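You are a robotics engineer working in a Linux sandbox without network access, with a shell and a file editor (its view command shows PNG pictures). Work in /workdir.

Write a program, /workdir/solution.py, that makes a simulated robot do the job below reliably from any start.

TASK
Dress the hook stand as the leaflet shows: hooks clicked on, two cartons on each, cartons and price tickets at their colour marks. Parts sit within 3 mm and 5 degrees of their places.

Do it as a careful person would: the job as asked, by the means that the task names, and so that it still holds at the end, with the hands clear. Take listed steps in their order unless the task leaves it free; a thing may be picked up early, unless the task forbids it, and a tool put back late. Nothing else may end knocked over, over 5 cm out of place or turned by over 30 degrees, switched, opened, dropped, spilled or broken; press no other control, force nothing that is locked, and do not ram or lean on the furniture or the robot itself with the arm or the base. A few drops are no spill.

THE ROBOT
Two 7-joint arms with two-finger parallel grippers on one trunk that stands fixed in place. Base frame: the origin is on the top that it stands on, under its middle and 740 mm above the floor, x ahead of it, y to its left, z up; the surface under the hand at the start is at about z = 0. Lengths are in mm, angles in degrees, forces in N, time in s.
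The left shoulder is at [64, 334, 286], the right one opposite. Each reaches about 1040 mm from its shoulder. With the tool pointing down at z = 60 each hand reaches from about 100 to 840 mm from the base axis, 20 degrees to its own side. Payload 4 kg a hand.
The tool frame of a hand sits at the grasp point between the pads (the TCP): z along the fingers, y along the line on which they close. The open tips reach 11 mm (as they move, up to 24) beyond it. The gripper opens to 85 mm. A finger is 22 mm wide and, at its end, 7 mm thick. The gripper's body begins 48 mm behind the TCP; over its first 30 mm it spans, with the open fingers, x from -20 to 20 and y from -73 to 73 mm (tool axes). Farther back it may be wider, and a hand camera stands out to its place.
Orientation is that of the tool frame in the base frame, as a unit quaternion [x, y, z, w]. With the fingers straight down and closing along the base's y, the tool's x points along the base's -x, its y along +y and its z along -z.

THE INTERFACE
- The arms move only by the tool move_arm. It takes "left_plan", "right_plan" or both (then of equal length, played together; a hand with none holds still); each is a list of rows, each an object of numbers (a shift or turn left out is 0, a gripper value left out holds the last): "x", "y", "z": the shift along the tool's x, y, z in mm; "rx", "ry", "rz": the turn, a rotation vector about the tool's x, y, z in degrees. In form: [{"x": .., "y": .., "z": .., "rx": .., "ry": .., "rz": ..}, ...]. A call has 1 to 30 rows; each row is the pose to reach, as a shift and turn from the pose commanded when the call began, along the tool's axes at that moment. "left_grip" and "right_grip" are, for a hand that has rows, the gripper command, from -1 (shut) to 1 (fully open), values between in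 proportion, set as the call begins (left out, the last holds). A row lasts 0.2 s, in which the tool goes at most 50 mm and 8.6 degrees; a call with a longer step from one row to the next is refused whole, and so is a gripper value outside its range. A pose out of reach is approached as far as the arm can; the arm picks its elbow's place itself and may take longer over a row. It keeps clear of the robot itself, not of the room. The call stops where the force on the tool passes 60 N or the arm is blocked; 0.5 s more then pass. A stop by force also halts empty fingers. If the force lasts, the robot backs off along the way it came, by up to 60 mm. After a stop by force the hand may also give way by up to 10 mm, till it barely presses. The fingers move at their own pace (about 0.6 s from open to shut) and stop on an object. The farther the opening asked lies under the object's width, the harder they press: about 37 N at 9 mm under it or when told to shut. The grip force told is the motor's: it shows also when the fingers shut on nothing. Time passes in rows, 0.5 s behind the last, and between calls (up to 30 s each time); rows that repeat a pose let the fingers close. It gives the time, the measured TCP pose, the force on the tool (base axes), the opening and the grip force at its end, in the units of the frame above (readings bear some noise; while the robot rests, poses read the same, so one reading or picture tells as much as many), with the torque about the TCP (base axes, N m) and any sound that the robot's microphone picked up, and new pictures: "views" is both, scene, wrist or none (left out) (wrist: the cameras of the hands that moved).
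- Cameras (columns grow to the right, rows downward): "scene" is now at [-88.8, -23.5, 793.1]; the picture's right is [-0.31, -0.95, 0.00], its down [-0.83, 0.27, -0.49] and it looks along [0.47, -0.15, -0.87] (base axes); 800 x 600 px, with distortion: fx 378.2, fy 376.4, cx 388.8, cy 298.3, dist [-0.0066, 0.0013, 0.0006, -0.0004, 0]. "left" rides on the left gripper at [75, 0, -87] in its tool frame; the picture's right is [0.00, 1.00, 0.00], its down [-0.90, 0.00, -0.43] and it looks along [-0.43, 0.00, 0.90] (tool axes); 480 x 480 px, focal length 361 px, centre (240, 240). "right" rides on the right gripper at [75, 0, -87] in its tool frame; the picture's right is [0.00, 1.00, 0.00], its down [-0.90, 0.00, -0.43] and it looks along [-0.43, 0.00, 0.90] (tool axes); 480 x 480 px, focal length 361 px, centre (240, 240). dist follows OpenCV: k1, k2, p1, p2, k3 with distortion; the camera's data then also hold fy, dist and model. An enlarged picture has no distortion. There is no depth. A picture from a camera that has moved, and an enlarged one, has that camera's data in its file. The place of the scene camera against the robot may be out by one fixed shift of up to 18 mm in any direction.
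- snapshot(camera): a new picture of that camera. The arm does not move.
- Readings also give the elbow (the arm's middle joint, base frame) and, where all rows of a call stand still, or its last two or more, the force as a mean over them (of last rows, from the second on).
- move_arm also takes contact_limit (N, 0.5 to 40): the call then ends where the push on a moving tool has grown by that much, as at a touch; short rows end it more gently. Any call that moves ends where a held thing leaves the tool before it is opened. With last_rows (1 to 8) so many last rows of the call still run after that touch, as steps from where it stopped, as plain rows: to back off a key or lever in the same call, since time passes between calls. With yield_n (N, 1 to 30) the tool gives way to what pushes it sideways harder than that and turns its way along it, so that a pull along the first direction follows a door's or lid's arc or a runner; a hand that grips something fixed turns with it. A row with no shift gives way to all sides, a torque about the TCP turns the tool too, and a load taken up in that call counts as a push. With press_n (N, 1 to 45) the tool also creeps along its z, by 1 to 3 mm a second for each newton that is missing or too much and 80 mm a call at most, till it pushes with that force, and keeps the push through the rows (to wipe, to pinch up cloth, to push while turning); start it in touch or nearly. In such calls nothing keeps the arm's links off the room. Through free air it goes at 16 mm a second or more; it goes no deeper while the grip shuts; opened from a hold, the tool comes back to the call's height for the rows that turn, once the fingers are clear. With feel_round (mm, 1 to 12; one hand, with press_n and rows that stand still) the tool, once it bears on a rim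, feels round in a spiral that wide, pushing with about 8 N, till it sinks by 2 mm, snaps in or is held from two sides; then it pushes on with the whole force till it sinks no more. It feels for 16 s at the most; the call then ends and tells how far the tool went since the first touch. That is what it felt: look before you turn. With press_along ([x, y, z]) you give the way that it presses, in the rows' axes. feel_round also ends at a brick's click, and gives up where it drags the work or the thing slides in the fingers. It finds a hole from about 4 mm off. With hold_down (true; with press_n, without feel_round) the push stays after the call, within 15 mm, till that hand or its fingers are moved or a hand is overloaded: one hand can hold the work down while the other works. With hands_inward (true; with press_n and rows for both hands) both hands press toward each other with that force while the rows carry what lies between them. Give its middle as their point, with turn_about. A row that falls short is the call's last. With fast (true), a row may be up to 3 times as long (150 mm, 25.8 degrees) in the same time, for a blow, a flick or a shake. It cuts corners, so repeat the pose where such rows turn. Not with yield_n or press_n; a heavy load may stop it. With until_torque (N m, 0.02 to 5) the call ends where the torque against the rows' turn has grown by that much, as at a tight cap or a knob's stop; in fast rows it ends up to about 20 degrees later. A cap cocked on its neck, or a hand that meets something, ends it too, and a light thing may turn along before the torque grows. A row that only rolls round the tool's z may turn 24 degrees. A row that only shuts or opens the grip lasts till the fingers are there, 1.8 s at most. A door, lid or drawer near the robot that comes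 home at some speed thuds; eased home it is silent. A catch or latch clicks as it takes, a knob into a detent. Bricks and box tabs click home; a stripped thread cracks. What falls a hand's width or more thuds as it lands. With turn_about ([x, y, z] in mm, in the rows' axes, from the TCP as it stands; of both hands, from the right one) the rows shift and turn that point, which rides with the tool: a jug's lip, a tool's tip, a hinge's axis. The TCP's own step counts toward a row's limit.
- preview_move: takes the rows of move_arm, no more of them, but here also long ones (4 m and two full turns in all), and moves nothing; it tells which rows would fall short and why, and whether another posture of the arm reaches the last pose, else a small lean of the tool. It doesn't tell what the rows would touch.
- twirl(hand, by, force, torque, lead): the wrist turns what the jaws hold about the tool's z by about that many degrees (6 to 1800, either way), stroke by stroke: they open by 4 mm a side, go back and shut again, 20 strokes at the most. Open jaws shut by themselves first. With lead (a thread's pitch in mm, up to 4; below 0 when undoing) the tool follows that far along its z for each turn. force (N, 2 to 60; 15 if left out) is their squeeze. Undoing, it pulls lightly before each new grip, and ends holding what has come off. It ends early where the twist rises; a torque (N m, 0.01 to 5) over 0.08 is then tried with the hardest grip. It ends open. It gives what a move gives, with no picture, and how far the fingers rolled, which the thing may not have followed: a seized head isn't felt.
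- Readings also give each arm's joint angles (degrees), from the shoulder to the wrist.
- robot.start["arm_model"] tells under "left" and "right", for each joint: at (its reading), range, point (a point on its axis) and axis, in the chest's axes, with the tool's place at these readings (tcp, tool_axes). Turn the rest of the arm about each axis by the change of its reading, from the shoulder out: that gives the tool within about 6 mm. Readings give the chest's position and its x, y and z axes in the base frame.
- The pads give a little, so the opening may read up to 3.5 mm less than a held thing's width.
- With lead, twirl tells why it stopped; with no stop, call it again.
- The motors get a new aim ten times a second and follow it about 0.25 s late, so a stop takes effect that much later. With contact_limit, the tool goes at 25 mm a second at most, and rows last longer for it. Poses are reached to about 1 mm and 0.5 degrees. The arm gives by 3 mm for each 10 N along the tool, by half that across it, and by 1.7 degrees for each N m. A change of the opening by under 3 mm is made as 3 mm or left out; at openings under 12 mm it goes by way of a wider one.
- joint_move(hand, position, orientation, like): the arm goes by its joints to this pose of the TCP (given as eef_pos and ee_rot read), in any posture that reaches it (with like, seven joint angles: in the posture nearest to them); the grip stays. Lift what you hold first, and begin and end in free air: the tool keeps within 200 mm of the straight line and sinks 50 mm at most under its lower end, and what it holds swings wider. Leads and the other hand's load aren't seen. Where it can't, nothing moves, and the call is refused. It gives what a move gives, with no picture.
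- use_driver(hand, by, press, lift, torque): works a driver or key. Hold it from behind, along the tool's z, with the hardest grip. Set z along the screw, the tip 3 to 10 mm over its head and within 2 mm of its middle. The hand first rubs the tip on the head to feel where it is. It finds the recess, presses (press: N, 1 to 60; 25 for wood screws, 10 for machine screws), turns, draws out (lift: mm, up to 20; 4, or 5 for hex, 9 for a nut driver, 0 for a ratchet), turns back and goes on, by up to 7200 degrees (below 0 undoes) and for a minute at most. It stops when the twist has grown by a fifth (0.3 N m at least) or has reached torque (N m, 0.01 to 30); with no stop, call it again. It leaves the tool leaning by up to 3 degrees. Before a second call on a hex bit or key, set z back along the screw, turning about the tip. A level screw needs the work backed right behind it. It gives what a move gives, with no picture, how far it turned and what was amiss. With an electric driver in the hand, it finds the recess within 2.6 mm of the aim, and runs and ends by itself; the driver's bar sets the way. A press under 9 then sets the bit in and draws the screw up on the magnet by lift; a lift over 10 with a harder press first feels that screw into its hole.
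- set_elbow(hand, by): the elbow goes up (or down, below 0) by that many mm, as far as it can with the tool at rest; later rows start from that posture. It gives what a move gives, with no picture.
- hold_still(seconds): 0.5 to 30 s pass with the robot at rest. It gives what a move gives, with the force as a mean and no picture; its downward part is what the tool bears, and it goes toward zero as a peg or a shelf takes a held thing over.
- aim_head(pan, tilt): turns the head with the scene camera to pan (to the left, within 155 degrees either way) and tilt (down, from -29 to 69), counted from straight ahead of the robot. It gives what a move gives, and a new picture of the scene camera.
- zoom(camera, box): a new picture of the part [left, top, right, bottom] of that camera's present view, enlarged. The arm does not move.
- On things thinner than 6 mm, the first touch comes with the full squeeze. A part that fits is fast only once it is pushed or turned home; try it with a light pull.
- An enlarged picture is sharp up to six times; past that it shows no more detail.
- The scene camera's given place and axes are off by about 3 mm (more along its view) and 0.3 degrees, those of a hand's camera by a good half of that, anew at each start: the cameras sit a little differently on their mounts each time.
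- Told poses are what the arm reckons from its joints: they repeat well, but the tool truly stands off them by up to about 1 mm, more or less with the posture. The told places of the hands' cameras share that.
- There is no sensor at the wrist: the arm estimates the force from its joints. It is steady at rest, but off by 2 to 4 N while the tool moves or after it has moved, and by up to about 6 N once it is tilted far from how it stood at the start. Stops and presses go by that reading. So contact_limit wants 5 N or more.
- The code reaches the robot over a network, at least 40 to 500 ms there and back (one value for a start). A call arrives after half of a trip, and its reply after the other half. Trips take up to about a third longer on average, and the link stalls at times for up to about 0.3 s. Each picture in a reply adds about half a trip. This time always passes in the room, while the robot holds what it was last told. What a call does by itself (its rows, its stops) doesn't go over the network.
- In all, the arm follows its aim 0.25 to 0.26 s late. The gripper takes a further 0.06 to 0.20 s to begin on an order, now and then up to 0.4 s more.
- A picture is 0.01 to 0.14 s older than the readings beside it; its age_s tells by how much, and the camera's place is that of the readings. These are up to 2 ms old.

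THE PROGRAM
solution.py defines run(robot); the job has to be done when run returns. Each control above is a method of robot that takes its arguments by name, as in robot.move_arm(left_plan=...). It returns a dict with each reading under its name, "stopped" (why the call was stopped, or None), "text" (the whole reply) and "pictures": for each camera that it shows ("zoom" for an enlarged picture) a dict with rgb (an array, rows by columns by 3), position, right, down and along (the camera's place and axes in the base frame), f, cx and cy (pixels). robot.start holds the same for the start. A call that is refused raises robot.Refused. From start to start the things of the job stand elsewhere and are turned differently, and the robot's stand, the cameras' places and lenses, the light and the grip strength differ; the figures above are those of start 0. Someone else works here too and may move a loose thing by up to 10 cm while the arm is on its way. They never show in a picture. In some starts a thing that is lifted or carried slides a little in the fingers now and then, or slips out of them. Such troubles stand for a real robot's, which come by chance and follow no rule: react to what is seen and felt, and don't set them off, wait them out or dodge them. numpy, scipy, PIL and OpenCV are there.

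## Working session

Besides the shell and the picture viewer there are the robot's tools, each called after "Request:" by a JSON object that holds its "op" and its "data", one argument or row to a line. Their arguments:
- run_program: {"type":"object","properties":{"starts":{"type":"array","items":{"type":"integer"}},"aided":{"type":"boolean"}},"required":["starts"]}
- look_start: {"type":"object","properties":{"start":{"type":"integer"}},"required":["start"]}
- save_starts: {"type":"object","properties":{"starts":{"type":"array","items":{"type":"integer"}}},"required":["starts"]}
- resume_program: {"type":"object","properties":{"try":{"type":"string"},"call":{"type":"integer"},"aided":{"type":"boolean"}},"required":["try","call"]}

Start 0 reads:
clock: 0.0
left_eef_pos: [457.7, -44.1, 368.9]
left_ee_rot: [0.0, 1.0, 0.0, 0.0]
left_force: [0.0, 0.0, 0.0]
left_torque: [0.0, 0.0, 0.0]
left_finger_gap: 85.2
left_finger_force: 0.1
left_joint angles: [46.0, 33.8, 6.7, 48.3, -3.8, 98.1, 139.1]
left_elbow: [227.1, 165.1, 634.8]
right_eef_pos: [210.4, -781.2, 265.1]
right_ee_rot: [0.0, 1.0, 0.0, 0.0]
right_force: [0.0, 0.0, 0.0]
right_torque: [0.0, 0.0, 0.0]
right_finger_gap: 85.2
right_finger_force: 0.0
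right_joint angles: [-58.4, 25.1, 20.4, 83.2, -8.9, 73.3, -100.4]
right_elbow: [150.1, -487.1, 665.9]
chest position: [0.1, -0.0, 285.8]
chest axes: [[1.0, 0.0004, 0.0], [-0.0004, 1.0, 0.0], [0.0, 0.0, 1.0]]
head pan, tilt: [-18.2, 60.5]
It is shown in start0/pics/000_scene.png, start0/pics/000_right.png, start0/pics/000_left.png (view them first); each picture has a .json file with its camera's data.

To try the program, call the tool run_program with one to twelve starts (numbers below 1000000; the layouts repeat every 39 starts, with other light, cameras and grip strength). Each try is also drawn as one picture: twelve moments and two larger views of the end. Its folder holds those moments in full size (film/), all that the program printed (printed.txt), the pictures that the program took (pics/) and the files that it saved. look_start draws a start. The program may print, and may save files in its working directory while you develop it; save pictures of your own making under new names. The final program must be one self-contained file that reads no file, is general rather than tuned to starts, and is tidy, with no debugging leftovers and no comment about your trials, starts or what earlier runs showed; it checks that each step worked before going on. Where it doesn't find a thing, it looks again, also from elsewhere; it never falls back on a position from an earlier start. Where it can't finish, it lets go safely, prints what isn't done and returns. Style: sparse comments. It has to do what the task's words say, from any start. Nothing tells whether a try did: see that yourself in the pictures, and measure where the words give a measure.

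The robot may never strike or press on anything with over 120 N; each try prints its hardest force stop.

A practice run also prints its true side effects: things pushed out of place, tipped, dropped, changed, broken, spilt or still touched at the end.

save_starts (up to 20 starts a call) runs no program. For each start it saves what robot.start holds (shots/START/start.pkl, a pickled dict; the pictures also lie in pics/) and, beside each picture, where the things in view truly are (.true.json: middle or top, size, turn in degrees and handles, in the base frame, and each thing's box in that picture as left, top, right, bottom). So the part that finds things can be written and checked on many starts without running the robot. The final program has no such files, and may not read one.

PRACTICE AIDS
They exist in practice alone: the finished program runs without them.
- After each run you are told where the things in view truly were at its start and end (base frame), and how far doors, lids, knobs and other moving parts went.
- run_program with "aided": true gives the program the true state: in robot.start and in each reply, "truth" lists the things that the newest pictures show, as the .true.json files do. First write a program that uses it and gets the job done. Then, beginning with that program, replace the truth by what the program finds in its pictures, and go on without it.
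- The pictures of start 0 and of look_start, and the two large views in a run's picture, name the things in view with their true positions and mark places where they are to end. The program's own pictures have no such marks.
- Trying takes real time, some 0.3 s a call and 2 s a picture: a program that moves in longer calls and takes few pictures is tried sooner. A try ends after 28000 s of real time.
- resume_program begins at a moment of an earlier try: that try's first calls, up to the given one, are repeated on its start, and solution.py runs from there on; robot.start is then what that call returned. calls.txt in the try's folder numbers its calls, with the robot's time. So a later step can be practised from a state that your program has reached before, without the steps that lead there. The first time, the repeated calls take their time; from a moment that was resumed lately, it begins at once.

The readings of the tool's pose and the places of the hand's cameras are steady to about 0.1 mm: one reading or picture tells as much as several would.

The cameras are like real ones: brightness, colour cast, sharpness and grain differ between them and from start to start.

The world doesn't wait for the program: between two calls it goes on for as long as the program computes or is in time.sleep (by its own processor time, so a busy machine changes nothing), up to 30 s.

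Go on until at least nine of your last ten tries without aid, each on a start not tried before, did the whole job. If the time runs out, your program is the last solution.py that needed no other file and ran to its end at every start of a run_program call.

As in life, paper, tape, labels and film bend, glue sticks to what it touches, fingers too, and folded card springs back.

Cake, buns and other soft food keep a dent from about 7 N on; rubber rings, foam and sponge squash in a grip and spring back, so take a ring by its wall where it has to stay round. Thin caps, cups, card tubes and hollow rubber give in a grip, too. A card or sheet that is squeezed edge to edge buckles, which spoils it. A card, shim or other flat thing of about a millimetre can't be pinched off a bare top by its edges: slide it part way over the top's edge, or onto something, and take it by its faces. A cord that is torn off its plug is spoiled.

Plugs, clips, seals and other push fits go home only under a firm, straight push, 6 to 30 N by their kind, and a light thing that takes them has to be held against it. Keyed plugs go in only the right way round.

```bash
cd /workdir; ls -laR . | head -60; for f in start0/pics/*.json; do echo $f; cat $f; echo; done; nproc; python3 -V; python3 -c "import cv2, scipy, numpy; print(cv2.__version__, scipy.__version__, numpy.__version__)"
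```

```text
.:
total 16
drwxr-xr-x  4 agent agent 4096 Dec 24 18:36 .
drwxr-xr-x 22 root  root  4096 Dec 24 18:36 ..
drwxr-xr-x  2 agent agent 4096 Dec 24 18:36 pics
drwxr-xr-x  3 agent agent 4096 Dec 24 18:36 start0

./pics:
total 8
drwxr-xr-x 2 agent agent 4096 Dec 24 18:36 .
drwxr-xr-x 4 agent agent 4096 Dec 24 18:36 ..

./start0:
total 12
drwxr-xr-x 3 agent agent 4096 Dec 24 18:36 .
drwxr-xr-x 4 agent agent 4096 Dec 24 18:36 ..
drwxr-xr-x 2 agent agent 4096 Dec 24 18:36 pics

./start0/pics:
total 1148
drwxr-xr-x 2 agent agent   4096 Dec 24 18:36 .
drwxr-xr-x 3 agent agent   4096 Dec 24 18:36 ..
-rw-r--r-- 1 agent agent    193 Jan  1  1970 000_left.json
-rw-r--r-- 1 agent agent 250670 Jan  1  1970 000_left.png
-rw-r--r-- 1 agent agent    195 Jan  1  1970 000_right.json
-rw-r--r-- 1 agent agent 251786 Jan  1  1970 000_right.png
-rw-r--r-- 1 agent agent    270 Jan  1  1970 000_scene.json
-rw-r--r-- 1 agent agent 644960 Jan  1  1970 000_scene.png
start0/pics/000_left.json
{"position": [382.5, -43.2, 455.9], "right": [-0.0009, 1.0, -0.0001], "down": [0.9023, 0.0009, 0.4311], "along": [0.4311, 0.0004, -0.9023], "f": 361.4, "cx": 240.0, "cy": 240.0, "age_s": 0.039}
start0/pics/000_right.json
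{"position": [135.0, -782.5, 351.6], "right": [-0.0007, 1.0, -0.0004], "down": [0.9022, 0.0008, 0.4314], "along": [0.4314, -0.0001, -0.9022], "f": 361.4, "cx": 240.0, "cy": 240.0, "age_s": 0.025}
start0/pics/000_scene.json
{"position": [-88.8, -23.5, 793.1], "right": [-0.3122, -0.95, 0.0], "down": [-0.8265, 0.2716, -0.4931], "along": [0.4685, -0.154, -0.87], "f": 378.2, "cx": 388.8, "cy": 298.3, "fy": 376.4, "dist": [-0.0066, 0.0013, 0.0006, -0.0004, 0], "model": "radial", "age_s": 0.033}
2
Python 3.13.15
4.12.0 1.16.1 2.3.5
```

View /workdir/start0/pics/000_scene.png

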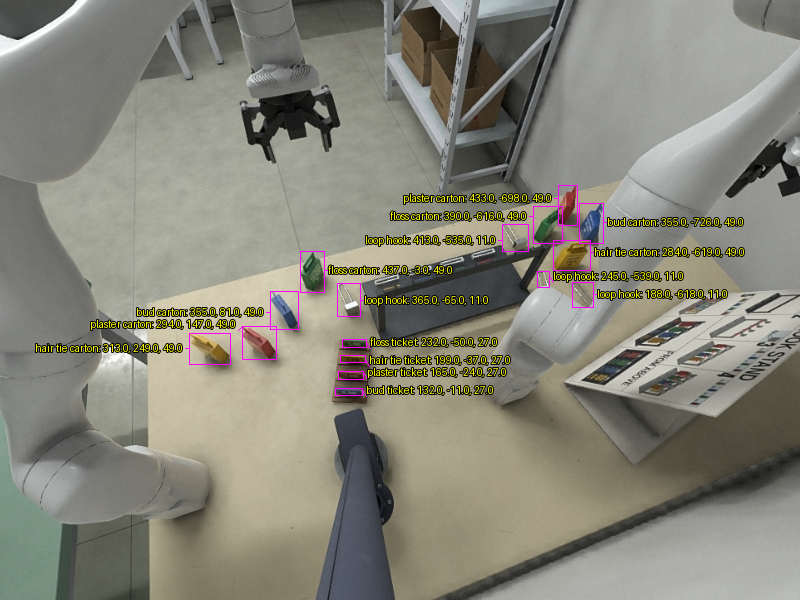

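View /workdir/start0/pics/000_left.png

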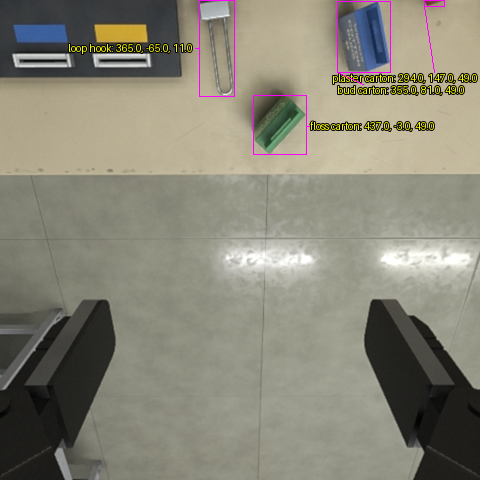

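View /workdir/start0/pics/000_right.png

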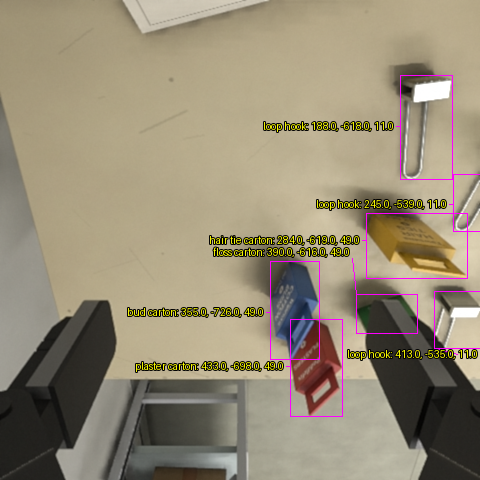

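Request:
{"op": "save_starts", "data": {
  "starts": [0,1,2,3,4,5,6,7,8,9,10,11,12,13,14,15,16,17,18,19]
}}

```text
shots/0: start.pkl, pics/000_scene.true.json, pics/000_right.true.json, pics/000_left.true.json
shots/1: start.pkl, pics/000_scene.true.json, pics/000_right.true.json, pics/000_left.true.json
shots/2: start.pkl, pics/000_scene.true.json, pics/000_right.true.json, pics/000_left.true.json
shots/3: start.pkl, pics/000_scene.true.json, pics/000_right.true.json, pics/000_left.true.json
shots/4: start.pkl, pics/000_scene.true.json, pics/000_right.true.json, pics/000_left.true.json
shots/5: start.pkl, pics/000_scene.true.json, pics/000_right.true.json, pics/000_left.true.json
shots/6: start.pkl, pics/000_scene.true.json, pics/000_right.true.json, pics/000_left.true.json
shots/7: start.pkl, pics/000_scene.true.json, pics/000_right.true.json, pics/000_left.true.json
shots/8: start.pkl, pics/000_scene.true.json, pics/000_right.true.json, pics/000_left.true.json
shots/9: start.pkl, pics/000_scene.true.json, pics/000_right.true.json, pics/000_left.true.json
shots/10: start.pkl, pics/000_scene.true.json, pics/000_right.true.json, pics/000_left.true.json
shots/11: start.pkl, pics/000_scene.true.json, pics/000_right.true.json, pics/000_left.true.json
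shots/12: start.pkl, pics/000_scene.true.json, pics/000_right.true.json, pics/000_left.true.json
shots/13: start.pkl, pics/000_scene.true.json, pics/000_right.true.json, pics/000_left.true.json
shots/14: start.pkl, pics/000_scene.true.json, pics/000_right.true.json, pics/000_left.true.json
shots/15: start.pkl, pics/000_scene.true.json, pics/000_right.true.json, pics/000_left.true.json
shots/16: start.pkl, pics/000_scene.true.json, pics/000_right.true.json, pics/000_left.true.json
shots/17: start.pkl, pics/000_scene.true.json, pics/000_right.true.json, pics/000_left.true.json
shots/18: start.pkl, pics/000_scene.true.json, pics/000_right.true.json, pics/000_left.true.json
shots/19: start.pkl, pics/000_scene.true.json, pics/000_right.true.json, pics/000_left.true.json
```

Request:
{"op": "look_start", "data": {
  "start": 1
}}

```text
clock: 0.0
left_eef_pos: [458.0, -40.9, 368.8]
left_ee_rot: [-0.001, 1.0, 0.0, 0.0]
left_force: [0.0, 0.0, 0.0]
left_torque: [0.0, 0.0, 0.0]
left_finger_gap: 85.3
left_finger_force: 0.0
left_joint angles: [37.0, 34.4, -13.8, 48.3, 7.8, 98.0, 132.6]
left_elbow: [252.0, 192.1, 634.0]
right_eef_pos: [350.9, -532.3, 354.0]
right_ee_rot: [0.0, 1.0, 0.0, 0.0]
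right_force: [0.0, 0.0, 0.0]
right_torque: [0.0, 0.0, 0.0]
right_finger_gap: 85.3
right_finger_force: 0.1
right_joint angles: [-15.6, 5.5, 22.0, 92.3, -2.1, 82.6, -142.2]
right_elbow: [100.0, -347.1, 704.0]
chest position: [-0.1, -0.0, 286.1]
chest axes: [[1.0, 0.0004, 0.0], [-0.0004, 1.0, 0.0], [0.0, 0.0, 1.0]]
head pan, tilt: [-23.4, 61.3]
pictures: runs/002_start1/pics/000_scene.png, runs/002_start1/pics/000_right.png, runs/002_start1/pics/000_left.png
```

```bash
cd /workdir; ls shots/0 shots/0/pics; cat shots/0/pics/000_scene.true.json; echo; cat shots/0/pics/000_left.true.json; python3 -c "
import pickle
d=pickle.load(open('shots/0/start.pkl','rb'))
for k,v in d.items():
    if k=='pictures':
        for c,p in v.items(): print(c,{a:(b if a!='rgb' else b.shape) for a,b in p.items()})
    else: print(k,repr(v))
"
```

```text
shots/0:
pics
start.pkl

shots/0/pics:
000_left.json
000_left.png
000_left.true.json
000_right.json
000_right.png
000_right.true.json
000_scene.json
000_scene.png
000_scene.true.json
{"time_s": 0.0, "things": [{"name": "plaster carton", "centre": [433.0, -698.0, 49.0], "size": [54.0, 22.0, 97.0], "yaw": -33.0, "tilt": 0, "foot_top_z": [0.0, 97.0], "box": [558, 185, 577, 225]}, {"name": "plaster carton", "centre": [294.0, 147.0, 49.0], "size": [54.0, 22.0, 97.0], "yaw": -141.0, "tilt": 0, "foot_top_z": [0.0, 97.0], "box": [242, 326, 276, 359]}, {"name": "plaster ticket", "centre": [165.0, -24.0, 27.0], "size": [50.0, 3.0, 38.0], "yaw": 69.0, "tilt": 0, "foot_top_z": [8.0, 46.0], "box": [338, 371, 363, 379]}, {"name": "floss carton", "centre": [437.0, -3.0, 49.0], "size": [54.0, 22.0, 97.0], "yaw": 138.0, "tilt": 0, "foot_top_z": [0.0, 97.0], "box": [300, 251, 324, 292]}, {"name": "floss carton", "centre": [390.0, -616.0, 49.0], "size": [54.0, 22.0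, 97.0], "yaw": -67.0, "tilt": 0, "foot_top_z": [0.0, 97.0], "box": [533, 206, 562, 243]}, {"name": "floss ticket", "centre": [232.0, -50.0, 27.0], "size": [50.0, 3.0, 38.0], "yaw": 69.0, "tilt": 0, "foot_top_z": [8.0, 46.0], "box": [342, 339, 366, 347]}, {"name": "bud carton", "centre": [355.0, -726.0, 49.0], "size": [54.0, 22.0, 97.0], "yaw": 159.0, "tilt": 0, "foot_top_z": [0.0, 97.0], "box": [579, 203, 603, 243]}, {"name": "bud carton", "centre": [355.0, 81.0, 49.0], "size": [54.0, 22.0, 97.0], "yaw": -159.0, "tilt": 0, "foot_top_z": [0.0, 97.0], "box": [270, 291, 298, 329]}, {"name": "bud ticket", "centre": [132.0, -11.0, 27.0], "size": [50.0, 3.0, 38.0], "yaw": 69.0, "tilt": 0, "foot_top_z": [8.0, 46.0], "box": [335, 388, 362, 395]}, {"name": "hair tie carton", "centre": [313.0, 249.0, 49.0], "size": [54.0, 22.0, 97.0], "yaw": 47.0, "tilt": 0, "foot_top_z": [0.0, 97.0], "box": [189, 333, 230, 364]}, {"name": "hair tie carton", "centre": [284.0, -619.0, 49.0], "size": [54.0, 22.0, 97.0], "yaw": 81.0, "tilt": 0, "foot_top_z": [0.0, 97.0], "box": [553, 240, 590, 270]}, {"name": "hair tie ticket", "centre": [199.0, -37.0, 27.0], "size": [50.0, 3.0, 38.0], "yaw": 69.0, "tilt": 0, "foot_top_z": [8.0, 46.0], "box": [340, 355, 365, 362]}, {"name": "loop hook", "centre": [413.0, -535.0, 11.0], "size": [30.0, 92.0, 28.0], "yaw": 90.0, "tilt": 5, "foot_top_z": [-7.0, 29.0], "box": [502, 224, 528, 251]}, {"name": "loop hook", "centre": [245.0, -539.0, 11.0], "size": [30.0, 92.0, 28.0], "yaw": 75.0, "tilt": 5, "foot_top_z": [-7.0, 29.0], "box": [537, 271, 549, 287]}, {"name": "loop hook", "centre": [188.0, -618.0, 11.0], "size": [30.0, 92.0, 28.0], "yaw": 97.0, "tilt": 5, "foot_top_z": [-7.0, 29.0], "box": [572, 282, 593, 307]}, {"name": "loop hook", "centre": [365.0, -65.0, 11.0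], "size": [30.0, 92.0, 28.0], "yaw": 97.0, "tilt": 5, "foot_top_z": [-7.0, 29.0], "box": [337, 283, 360, 316]}]}
{"time_s": 0.0, "things": [{"name": "plaster carton", "centre": [433.0, -698.0, 49.0], "size": [54.0, 22.0, 97.0], "yaw": -33.0, "tilt": 0, "foot_top_z": [0.0, 97.0]}, {"name": "plaster carton", "centre": [294.0, 147.0, 49.0], "size": [54.0, 22.0, 97.0], "yaw": -141.0, "tilt": 0, "foot_top_z": [0.0, 97.0], "box": [424, 0, 444, 6]}, {"name": "plaster ticket", "centre": [165.0, -24.0, 27.0], "size": [50.0, 3.0, 38.0], "yaw": 69.0, "tilt": 0, "foot_top_z": [8.0, 46.0]}, {"name": "floss carton", "centre": [437.0, -3.0, 49.0], "size": [54.0, 22.0, 97.0], "yaw": 138.0, "tilt": 0, "foot_top_z": [0.0, 97.0], "box": [253, 95, 306, 154]}, {"name": "floss carton", "centre": [390.0, -616.0, 49.0], "size": [54.0, 22.0, 97.0], "yaw": -67.0, "tilt": 0, "foot_top_z": [0.0, 97.0]}, {"name": "floss ticket", "centre": [232.0, -50.0, 27.0], "size": [50.0, 3.0, 38.0], "yaw": 69.0, "tilt": 0, "foot_top_z": [8.0, 46.0]}, {"name": "bud carton", "centre": [355.0, -726.0, 49.0], "size": [54.0, 22.0, 97.0], "yaw": 159.0, "tilt": 0, "foot_top_z": [0.0, 97.0]}, {"name": "bud carton", "centre": [355.0, 81.0, 49.0], "size": [54.0, 22.0, 97.0], "yaw": -159.0, "tilt": 0, "foot_top_z": [0.0, 97.0], "box": [337, 1, 390, 72]}, {"name": "bud ticket", "centre": [132.0, -11.0, 27.0], "size": [50.0, 3.0, 38.0], "yaw": 69.0, "tilt": 0, "foot_top_z": [8.0, 46.0]}, {"name": "hair tie carton", "centre": [313.0, 249.0, 49.0], "size": [54.0, 22.0, 97.0], "yaw": 47.0, "tilt": 0, "foot_top_z": [0.0, 97.0]}, {"name": "hair tie carton", "centre": [284.0, -619.0, 49.0], "size": [54.0, 22.0, 97.0], "yaw": 81.0, "tilt": 0, "foot_top_z": [0.0, 97.0]}, {"name": "hair tie ticket", "centre": [199.0, -37.0, 27.0], "size":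 [50.0, 3.0, 38.0], "yaw": 69.0, "tilt": 0, "foot_top_z": [8.0, 46.0]}, {"name": "loop hook", "centre": [413.0, -535.0, 11.0], "size": [30.0, 92.0, 28.0], "yaw": 90.0, "tilt": 5, "foot_top_z": [-7.0, 29.0]}, {"name": "loop hook", "centre": [245.0, -539.0, 11.0], "size": [30.0, 92.0, 28.0], "yaw": 75.0, "tilt": 5, "foot_top_z": [-7.0, 29.0]}, {"name": "loop hook", "centre": [188.0, -618.0, 11.0], "size": [30.0, 92.0, 28.0], "yaw": 97.0, "tilt": 5, "foot_top_z": [-7.0, 29.0]}, {"name": "loop hook", "centre": [365.0, -65.0, 11.0], "size": [30.0, 92.0, 28.0], "yaw": 97.0, "tilt": 5, "foot_top_z": [-7.0, 29.0], "box": [199, 0, 234, 96]}]}stopped None
text 'clock: 0.0\nleft_eef_pos: [457.7, -44.1, 368.9]\nleft_ee_rot: [0.0, 1.0, 0.0, 0.0]\nleft_force: [0.0, 0.0, 0.0]\nleft_torque: [0.0, 0.0, 0.0]\nleft_finger_gap: 85.2\nleft_finger_force: 0.1\nleft_joint angles: [46.0, 33.8, 6.7, 48.3, -3.8, 98.1, 139.1]\nleft_elbow: [227.1, 165.1, 634.8]\nright_eef_pos: [210.4, -781.2, 265.1]\nright_ee_rot: [0.0, 1.0, 0.0, 0.0]\nright_force: [0.0, 0.0, 0.0]\nright_torque: [0.0, 0.0, 0.0]\nright_finger_gap: 85.2\nright_finger_force: 0.0\nright_joint angles: [-58.4, 25.1, 20.4, 83.2, -8.9, 73.3, -100.4]\nright_elbow: [150.1, -487.1, 665.9]\nchest position: [0.1, -0.0, 285.8]\nchest axes: [[1.0, 0.0004, 0.0], [-0.0004, 1.0, 0.0], [0.0, 0.0, 1.0]]\nhead pan, tilt: [-18.2, 60.5]'
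clock 0.0
left_eef_pos [457.7, -44.1, 368.9]
left_ee_rot [0.0, 1.0, 0.0, 0.0]
left_force [0.0, 0.0, 0.0]
left_torque [0.0, 0.0, 0.0]
left_finger_gap 85.2
left_finger_force 0.1
left_joint angles [46.0, 33.8, 6.7, 48.3, -3.8, 98.1, 139.1]
left_elbow [227.1, 165.1, 634.8]
right_eef_pos [210.4, -781.2, 265.1]
right_ee_rot [0.0, 1.0, 0.0, 0.0]
right_force [0.0, 0.0, 0.0]
right_torque [0.0, 0.0, 0.0]
right_finger_gap 85.2
right_finger_force 0.0
right_joint angles [-58.4, 25.1, 20.4, 83.2, -8.9, 73.3, -100.4]
right_elbow [150.1, -487.1, 665.9]
chest position [0.1, -0.0, 285.8]
chest axes [[1.0, 0.0004, 0.0], [-0.0004, 1.0, 0.0], [0.0, 0.0, 1.0]]
head pan, tilt [-18.2, 60.5]
scene {'position': array([-88.8, -23.5, 793.1]), 'right': array([-0.3122, -0.95  ,  0.    ]), 'down': array([-0.8265,  0.2716, -0.4931]), 'along': array([ 0.4685, -0.154 , -0.87  ]), 'f': 378.2, 'cx': 388.8, 'cy': 298.3, 'fy': 376.4, 'dist': array([-0.0066,  0.0013,  0.0006, -0.0004,  0.    ]), 'model': 'radial', 'age_s': 0.033, 'rgb': (600, 800, 3)}
right {'position': array([ 135. , -782.5,  351.6]), 'right': array([-7.e-04,  1.e+00, -4.e-04]), 'down': array([9.022e-01, 8.000e-04, 4.314e-01]), 'along': array([ 4.314e-01, -1.000e-04, -9.022e-01]), 'f': 361.4, 'cx': 240.0, 'cy': 240.0, 'age_s': 0.025, 'rgb': (480, 480, 3)}
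left {'position': array([382.5, -43.2, 455.9]), 'right': array([-9.e-04,  1.e+00, -1.e-04]), 'down': array([9.023e-01, 9.000e-04, 4.311e-01]), 'along': array([ 4.311e-01,  4.000e-04, -9.023e-01]), 'f': 361.4, 'cx': 240.0, 'cy': 240.0, 'age_s': 0.039, 'rgb': (480, 480, 3)}
arm_model {'left': {'at': [46.02, 33.84, 6.74, 48.29, -3.76, 98.06, 139.05], 'range': [[-175.0, 175.0], [-126.0, 126.0], [-175.0, 175.0], [2.0, 145.0], [-175.0, 175.0], [-117.0, 117.0], [-175.0, 175.0]], 'point': [[60.0, 330.0, -128.3], [63.9, 333.7, 0.0], [149.8, 253.8, 174.8], [227.0, 164.7, 349.1], [378.8, 24.6, 377.8], [457.9, -44.3, 392.6], [457.8, -44.3, 225.1]], 'axis': [[0.0, 0.0, -1.0], [0.7196, 0.6944, 0.0], [0.3867, -0.4008, 0.8306], [0.647, 0.7597, 0.0653], [0.7479, -0.649, 0.1397], [0.6554, 0.7553, 0.0004], [-0.0001, 0.0006, -1.0]], 'slides': [False, False, False, False, False, False, False], 'tcp': [457.8, -44.2, 83.1], 'tool_axes': [[-1.0, -0.0001, 0.0001], [-0.0001, 1.0, 0.0006], [-0.0001, 0.0006, -1.0]]}, 'right': {'at': [-58.41, 25.07, 20.45, 83.24, -8.88, 73.29, -100.36], 'range': [[-175.0, 175.0], [-126.0, 126.0], [-175.0, 175.0], [2.0, 145.0], [-175.0, 175.0], [-117.0, 117.0], [-175.0, 175.0]], 'point': [[60.0, -330.0, -128.3], [55.4, -332.8, 0.0], [96.7, -412.1, 190.6], [149.5, -486.6, 380.2], [191.5, -681.6, 319.3], [209.9, -781.3, 288.8], [210.1, -781.3, 121.4]], 'axis': [[0.0, 0.0, 1.0], [0.8519, 0.5238, 0.0], [-0.2219, 0.361, -0.9058], [0.9639, 0.2212, -0.148], [-0.172, 0.9421, 0.2877], [0.9837, 0.1797, -0.0001], [0.0002, -0.0002, 1.0]], 'slides': [False, False, False, False, False, False, False], 'tcp': [210.0, -781.3, -20.7], 'tool_axes': [[-1.0, 0.0001, 0.0002], [0.0001, 1.0, 0.0002], [-0.0002, 0.0002, -1.0]]}}
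```

View /workdir/runs/002_start1/pics/000_scene.png

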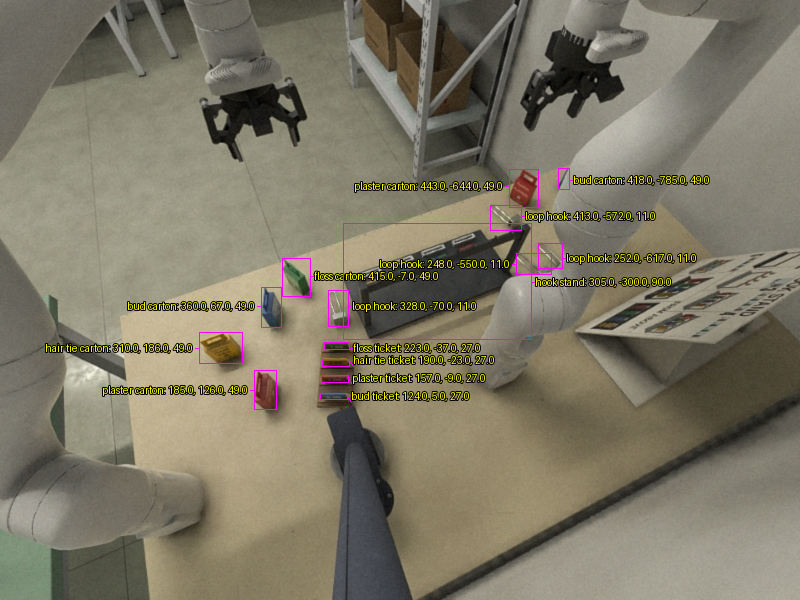

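View /workdir/shots/0/pics/000_scene.png

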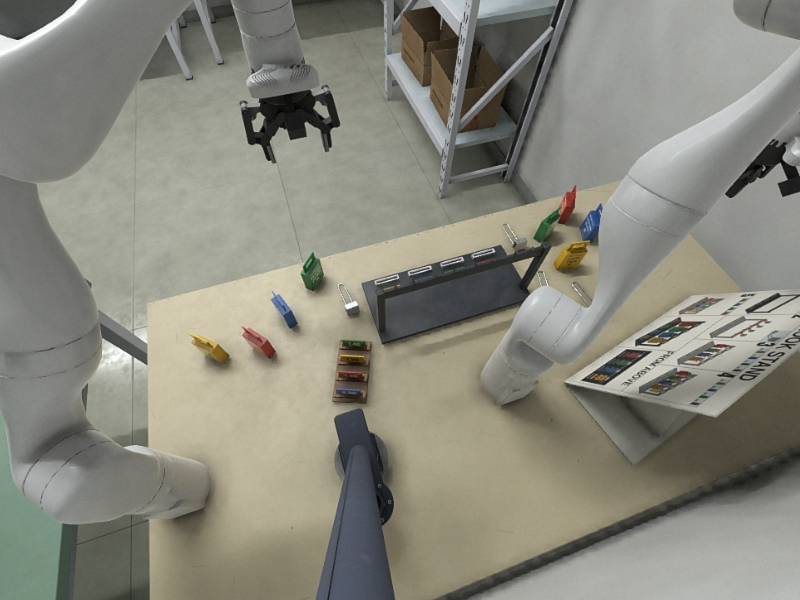

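```bash
cd /workdir; cat shots/1/pics/000_scene.true.json | python3 -c "
import json,sys
for t in json.load(sys.stdin)['things']: print(t)"
cat > solution.py <<'E'
def run(robot):
    robot.zoom(camera='scene', box=[340,220,560,385])
    robot.zoom(camera='scene', box=[290,320,420,418])
    robot.zoom(camera='scene', box=[230,240,370,345])
    r=robot.aim_head(pan=-85, tilt=45)
    print(r['text'])
    robot.zoom(camera='scene', box=[250,150,600,412])
    robot.zoom(camera='scene', box=[350,200,520,328])
E
```

```text
{'name': 'plaster carton', 'centre': [443.0, -644.0, 49.0], 'size': [54.0, 22.0, 97.0], 'yaw': 20.0, 'tilt': 0, 'foot_top_z': [0.0, 97.0], 'box': [509, 169, 538, 207]}
{'name': 'plaster carton', 'centre': [185.0, 126.0, 49.0], 'size': [54.0, 22.0, 97.0], 'yaw': 160.0, 'tilt': 0, 'foot_top_z': [0.0, 97.0], 'box': [254, 370, 276, 409]}
{'name': 'plaster ticket', 'centre': [157.0, -9.0, 27.0], 'size': [50.0, 3.0, 38.0], 'yaw': 67.0, 'tilt': 0, 'foot_top_z': [8.0, 46.0], 'box': [321, 375, 348, 382]}
{'name': 'floss carton', 'centre': [415.0, -7.0, 49.0], 'size': [54.0, 22.0, 97.0], 'yaw': 24.0, 'tilt': 0, 'foot_top_z': [0.0, 97.0], 'box': [282, 258, 310, 296]}
{'name': 'floss ticket', 'centre': [223.0, -37.0, 27.0], 'size': [50.0, 3.0, 38.0], 'yaw': 67.0, 'tilt': 0, 'foot_top_z': [8.0, 46.0], 'box': [324, 342, 349, 349]}
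{'name': 'bud carton', 'centre': [418.0, -785.0, 49.0], 'size': [54.0, 22.0, 97.0], 'yaw': -171.0, 'tilt': 0, 'foot_top_z': [0.0, 97.0], 'box': [558, 168, 569, 189]}
{'name': 'bud carton', 'centre': [360.0, 67.0, 49.0], 'size': [54.0, 22.0, 97.0], 'yaw': -19.0, 'tilt': 0, 'foot_top_z': [0.0, 97.0], 'box': [261, 287, 281, 327]}
{'name': 'bud ticket', 'centre': [124.0, 5.0, 27.0], 'size': [50.0, 3.0, 38.0], 'yaw': 67.0, 'tilt': 0, 'foot_top_z': [8.0, 46.0], 'box': [320, 393, 347, 399]}
{'name': 'hair tie carton', 'centre': [310.0, 186.0, 49.0], 'size': [54.0, 22.0, 97.0], 'yaw': -90.0, 'tilt': 0, 'foot_top_z': [0.0, 97.0], 'box': [199, 332, 242, 363]}
{'name': 'hair tie carton', 'centre': [240.0, -755.0, 49.0], 'size': [54.0, 22.0, 97.0], 'yaw': 90.0, 'tilt': 0, 'foot_top_z': [0.0, 97.0]}
{'name': 'hair tie ticket', 'centre': [190.0, -23.0, 27.0], 'size': [50.0, 3.0, 38.0], 'yaw': 67.0, 'tilt': 0, 'foot_top_z': [8.0, 46.0], 'box': [322, 359, 349, 366]}
{'name': 'loop hook', 'centre': [413.0, -572.0, 11.0], 'size': [30.0, 92.0, 28.0], 'yaw': 104.0, 'tilt': 5, 'foot_top_z': [-7.0, 29.0], 'box': [490, 205, 521, 230]}
{'name': 'loop hook', 'centre': [248.0, -550.0, 11.0], 'size': [30.0, 92.0, 28.0], 'yaw': 103.0, 'tilt': 5, 'foot_top_z': [-7.0, 29.0], 'box': [516, 253, 551, 274]}
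{'name': 'loop hook', 'centre': [252.0, -617.0, 11.0], 'size': [30.0, 92.0, 28.0], 'yaw': 98.0, 'tilt': 5, 'foot_top_z': [-7.0, 29.0], 'box': [538, 243, 562, 268]}
{'name': 'loop hook', 'centre': [328.0, -70.0, 11.0], 'size': [30.0, 92.0, 28.0], 'yaw': 86.0, 'tilt': 5, 'foot_top_z': [-7.0, 29.0], 'box': [328, 290, 348, 326]}
{'name': 'hook stand', 'centre': [305.0, -300.0, 90.0], 'size': [380.0, 170.0, 180.0], 'yaw': 90.0, 'tilt': 0, 'foot_top_z': [0.0, 180.0], 'box': [343, 223, 531, 339]}
```

Request:
{"op": "run_program", "data": {
  "starts": [0]
}}

```text
start 0: the program ran to its end; ended at 3 s after 6 calls; force stops 0; side effects: none; picture: runs/003_start0/film.png
truly, at the start (base frame, mm): plaster carton middle [433.0, -698.0, 49.0], turned -33.0 degrees; plaster carton middle [294.0, 147.0, 49.0], turned -141.0 degrees; plaster ticket middle [165.0, -24.0, 27.0], turned 69.0 degrees; floss carton middle [437.0, -3.0, 49.0], turned 138.0 degrees; floss carton middle [390.0, -616.0, 49.0], turned -67.0 degrees; floss ticket middle [232.0, -50.0, 27.0], turned 69.0 degrees; bud carton middle [355.0, -726.0, 49.0], turned 159.0 degrees; bud carton middle [355.0, 81.0, 49.0], turned -159.0 degrees; bud ticket middle [132.0, -11.0, 27.0], turned 69.0 degrees; hair tie carton middle [313.0, 249.0, 49.0], turned 47.0 degrees; hair tie carton middle [284.0, -619.0, 49.0], turned 81.0 degrees; hair tie ticket middle [199.0, -37.0, 27.0], turned 69.0 degrees; loop hook middle [413.0, -535.0, 11.0], turned 90.0 degrees; loop hook middle [245.0, -539.0, 11.0], turned 75.0 degrees; loop hook middle [188.0, -618.0, 11.0], turned 97.0 degrees; loop hook middle [365.0, -65.0, 11.0], turned 97.0 degrees
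truly, at the end (base frame, mm): plaster carton middle [433.0, -698.0, 49.0], turned -33.0 degrees; plaster carton middle [294.0, 147.0, 49.0], turned -141.0 degrees; floss carton middle [437.0, -3.0, 49.0], turned 138.0 degrees; floss carton middle [390.0, -616.0, 49.0], turned -67.0 degrees; bud carton middle [355.0, -726.0, 49.0], turned 159.0 degrees; bud carton middle [355.0, 81.0, 49.0], turned -159.0 degrees; hair tie carton middle [284.0, -619.0, 49.0], turned 81.0 degrees; loop hook middle [413.0, -535.0, 11.0], turned 90.0 degrees; loop hook middle [245.0, -539.0, 11.0], turned 75.0 degrees; loop hook middle [188.0, -618.0, 11.0], turned 97.0 degrees; loop hook middle [365.0, -65.0, 11.0], turned 97.0 degrees; hook stand leaflet middle [-32.0, -679.0, 133.0], turned 103.0 degrees
clock: 2.3
left_eef_pos: [457.7, -44.1, 368.9]
left_ee_rot: [0.0, 1.0, 0.0, 0.0]
left_force: [0.1, -0.2, 0.1]
left_torque: [0.02, 0.03, 0.0]
left_finger_gap: 85.2
left_finger_force: 0.1
left_joint angles: [46.0, 33.8, 6.7, 48.3, -3.8, 98.0, 139.0]
left_elbow: [227.1, 165.1, 634.8]
right_eef_pos: [210.2, -781.4, 265.0]
right_ee_rot: [0.0, 1.0, 0.0, 0.0]
right_force: [0.1, 0.2, -0.1]
right_torque: [-0.04, 0.02, -0.01]
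right_finger_gap: 85.2
right_finger_force: 0.0
right_joint angles: [-58.4, 25.1, 20.4, 83.2, -8.9, 73.3, -100.3]
right_elbow: [150.1, -487.1, 665.9]
chest position: [0.1, -0.0, 285.8]
chest axes: [[1.0, 0.0, 0.0], [0.0, 1.0, 0.0], [0.0, 0.0, 1.0]]
head pan, tilt: [-84.9, 45.1]
```

```bash
cd /workdir; ls -R runs/003_start0; cat runs/003_start0/calls.txt; cat runs/003_start0/pics/*zoom*.json
```

```text
runs/003_start0:
calls.txt
film
film.png
pics
printed.txt
solution.py

runs/003_start0/film:
00_0s.png
01_0s.png
02_0s.png
03_2s.png
04_2s.png
05_2s.png
06_2s.png
07_2s.png
08_2s.png
09_3s.png
10_3s.png
11_3s.png

runs/003_start0/pics:
000_left.json
000_left.png
000_right.json
000_right.png
000_scene.json
000_scene.png
001_zoom.json
001_zoom.png
002_zoom.json
002_zoom.png
003_zoom.json
003_zoom.png
004_scene.json
004_scene.png
005_zoom.json
005_zoom.png
006_zoom.json
006_zoom.png
1 0.1 s zoom
2 0.2 s zoom
3 0.3 s zoom
4 2.3 s aim_head
5 2.4 s zoom
6 2.5 s zoom
{"position": [-88.8, -23.5, 793.1], "right": [-0.3125, -0.9499, 0.0], "down": [-0.8264, 0.2719, -0.4931], "along": [0.4684, -0.1541, -0.87], "f": 1369.8, "cx": 177.5, "cy": 285.6, "age_s": 0.037}{"position": [-88.8, -23.5, 793.1], "right": [-0.3126, -0.9499, 0.0], "down": [-0.8264, 0.2719, -0.4931], "along": [0.4684, -0.1541, -0.87], "f": 2308.5, "cx": 606.1, "cy": -133.0, "age_s": 0.044}{"position": [-88.8, -23.5, 793.1], "right": [-0.3126, -0.9499, 0.0], "down": [-0.8264, 0.2719, -0.4931], "along": [0.4684, -0.1541, -0.87], "f": 2153.6, "cx": 905.8, "cy": 334.1, "age_s": 0.05}{"position": [-151.7, -93.6, 815.9], "right": [-0.9961, -0.0882, 0.0], "down": [-0.0625, 0.7055, -0.7059], "along": [0.0623, -0.7032, -0.7083], "f": 861.3, "cx": 316.8, "cy": 340.8, "age_s": 0.029}{"position": [-151.7, -93.6, 815.9], "right":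 [-0.9961, -0.0882, 0.0], "down": [-0.0625, 0.7055, -0.706], "along": [0.0623, -0.7032, -0.7083], "f": 1766.1, "cx": 183.6, "cy": 462.1, "age_s": 0.036}
```

View /workdir/runs/003_start0/film.png

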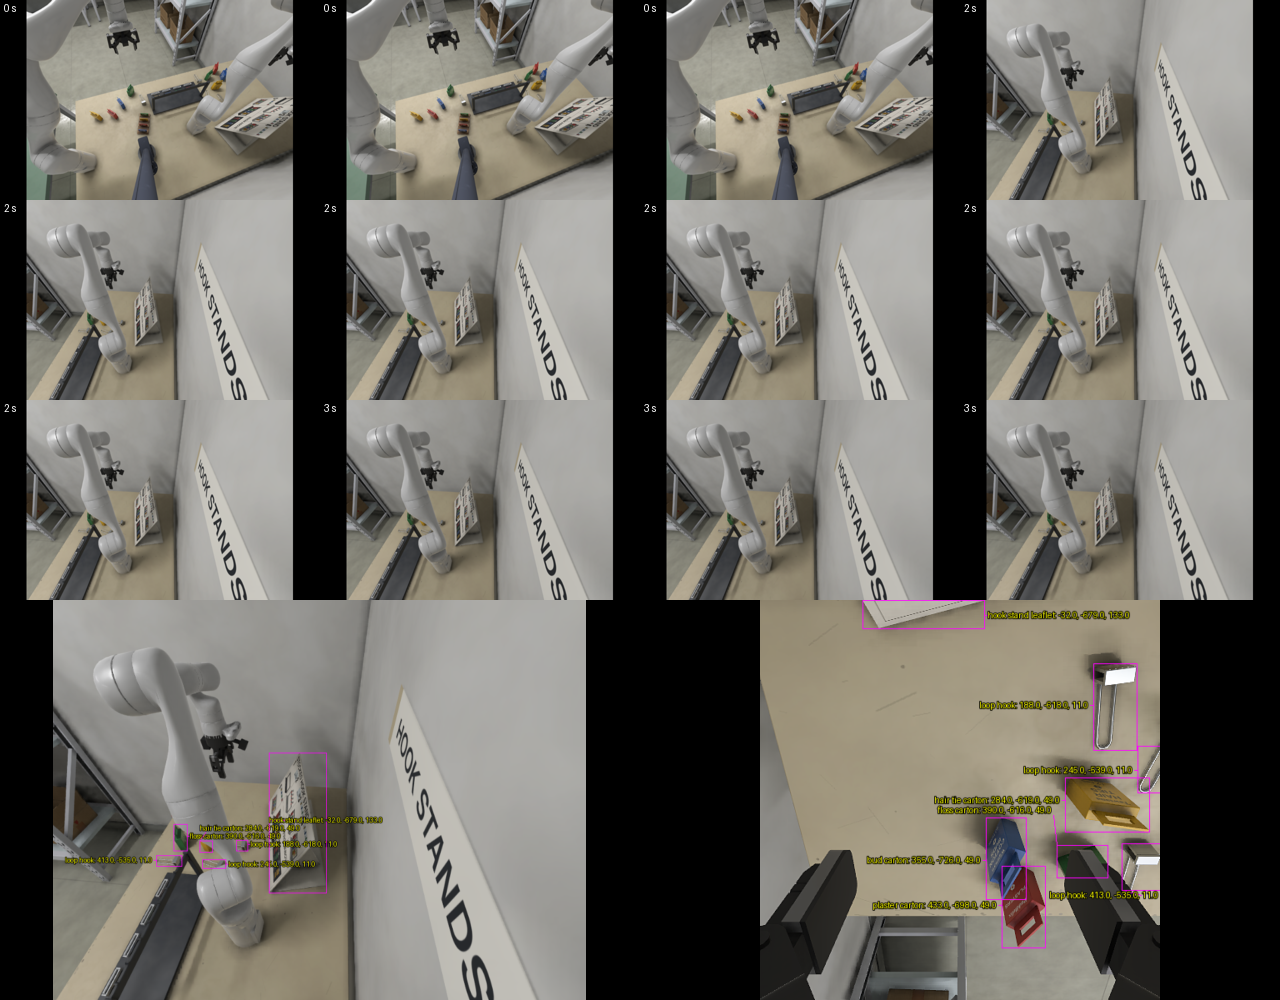

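View /workdir/runs/003_start0/pics/001_zoom.png

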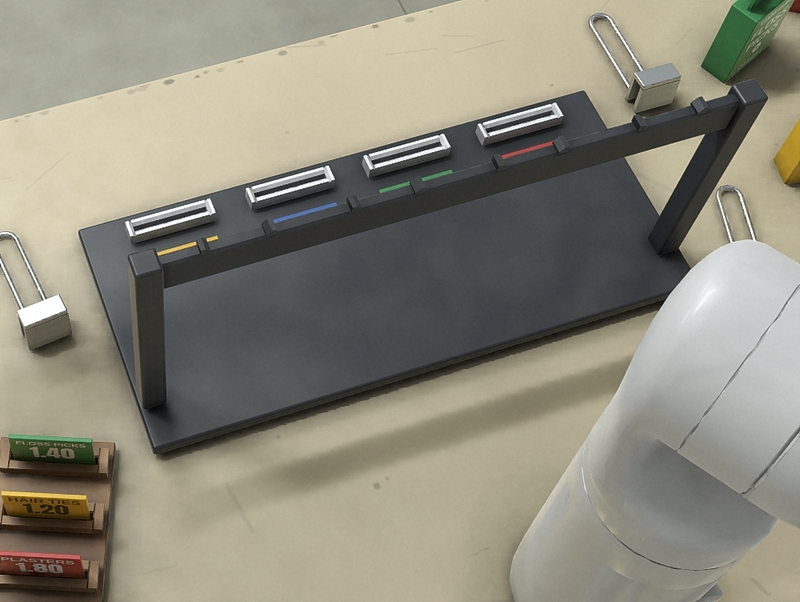

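View /workdir/runs/003_start0/pics/002_zoom.png

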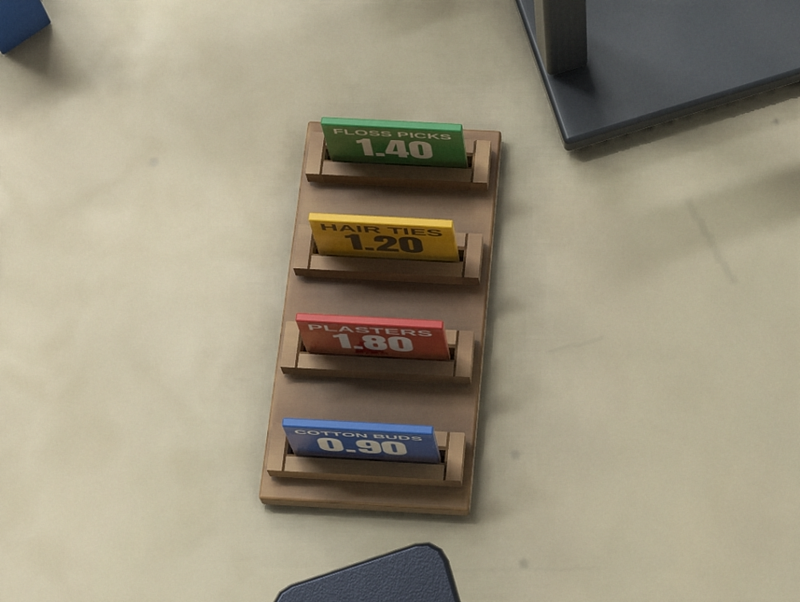

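View /workdir/runs/003_start0/pics/003_zoom.png

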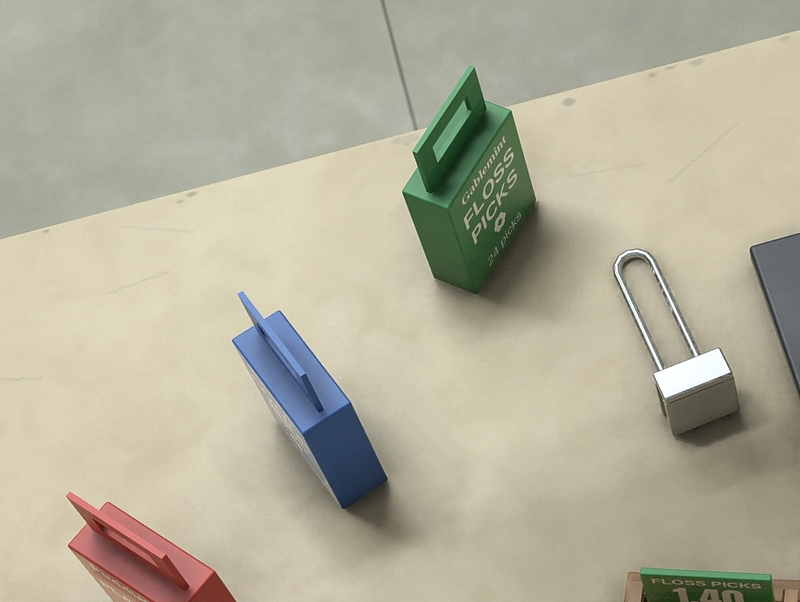

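Request:
{"op": "save_starts", "data": {
  "starts": [20,21,22,23,24,25]
}}

```text
shots/20: start.pkl, pics/000_scene.true.json, pics/000_right.true.json, pics/000_left.true.json
shots/21: start.pkl, pics/000_scene.true.json, pics/000_right.true.json, pics/000_left.true.json
shots/22: start.pkl, pics/000_scene.true.json, pics/000_right.true.json, pics/000_left.true.json
shots/23: start.pkl, pics/000_scene.true.json, pics/000_right.true.json, pics/000_left.true.json
shots/24: start.pkl, pics/000_scene.true.json, pics/000_right.true.json, pics/000_left.true.json
shots/25: start.pkl, pics/000_scene.true.json, pics/000_right.true.json, pics/000_left.true.json
```

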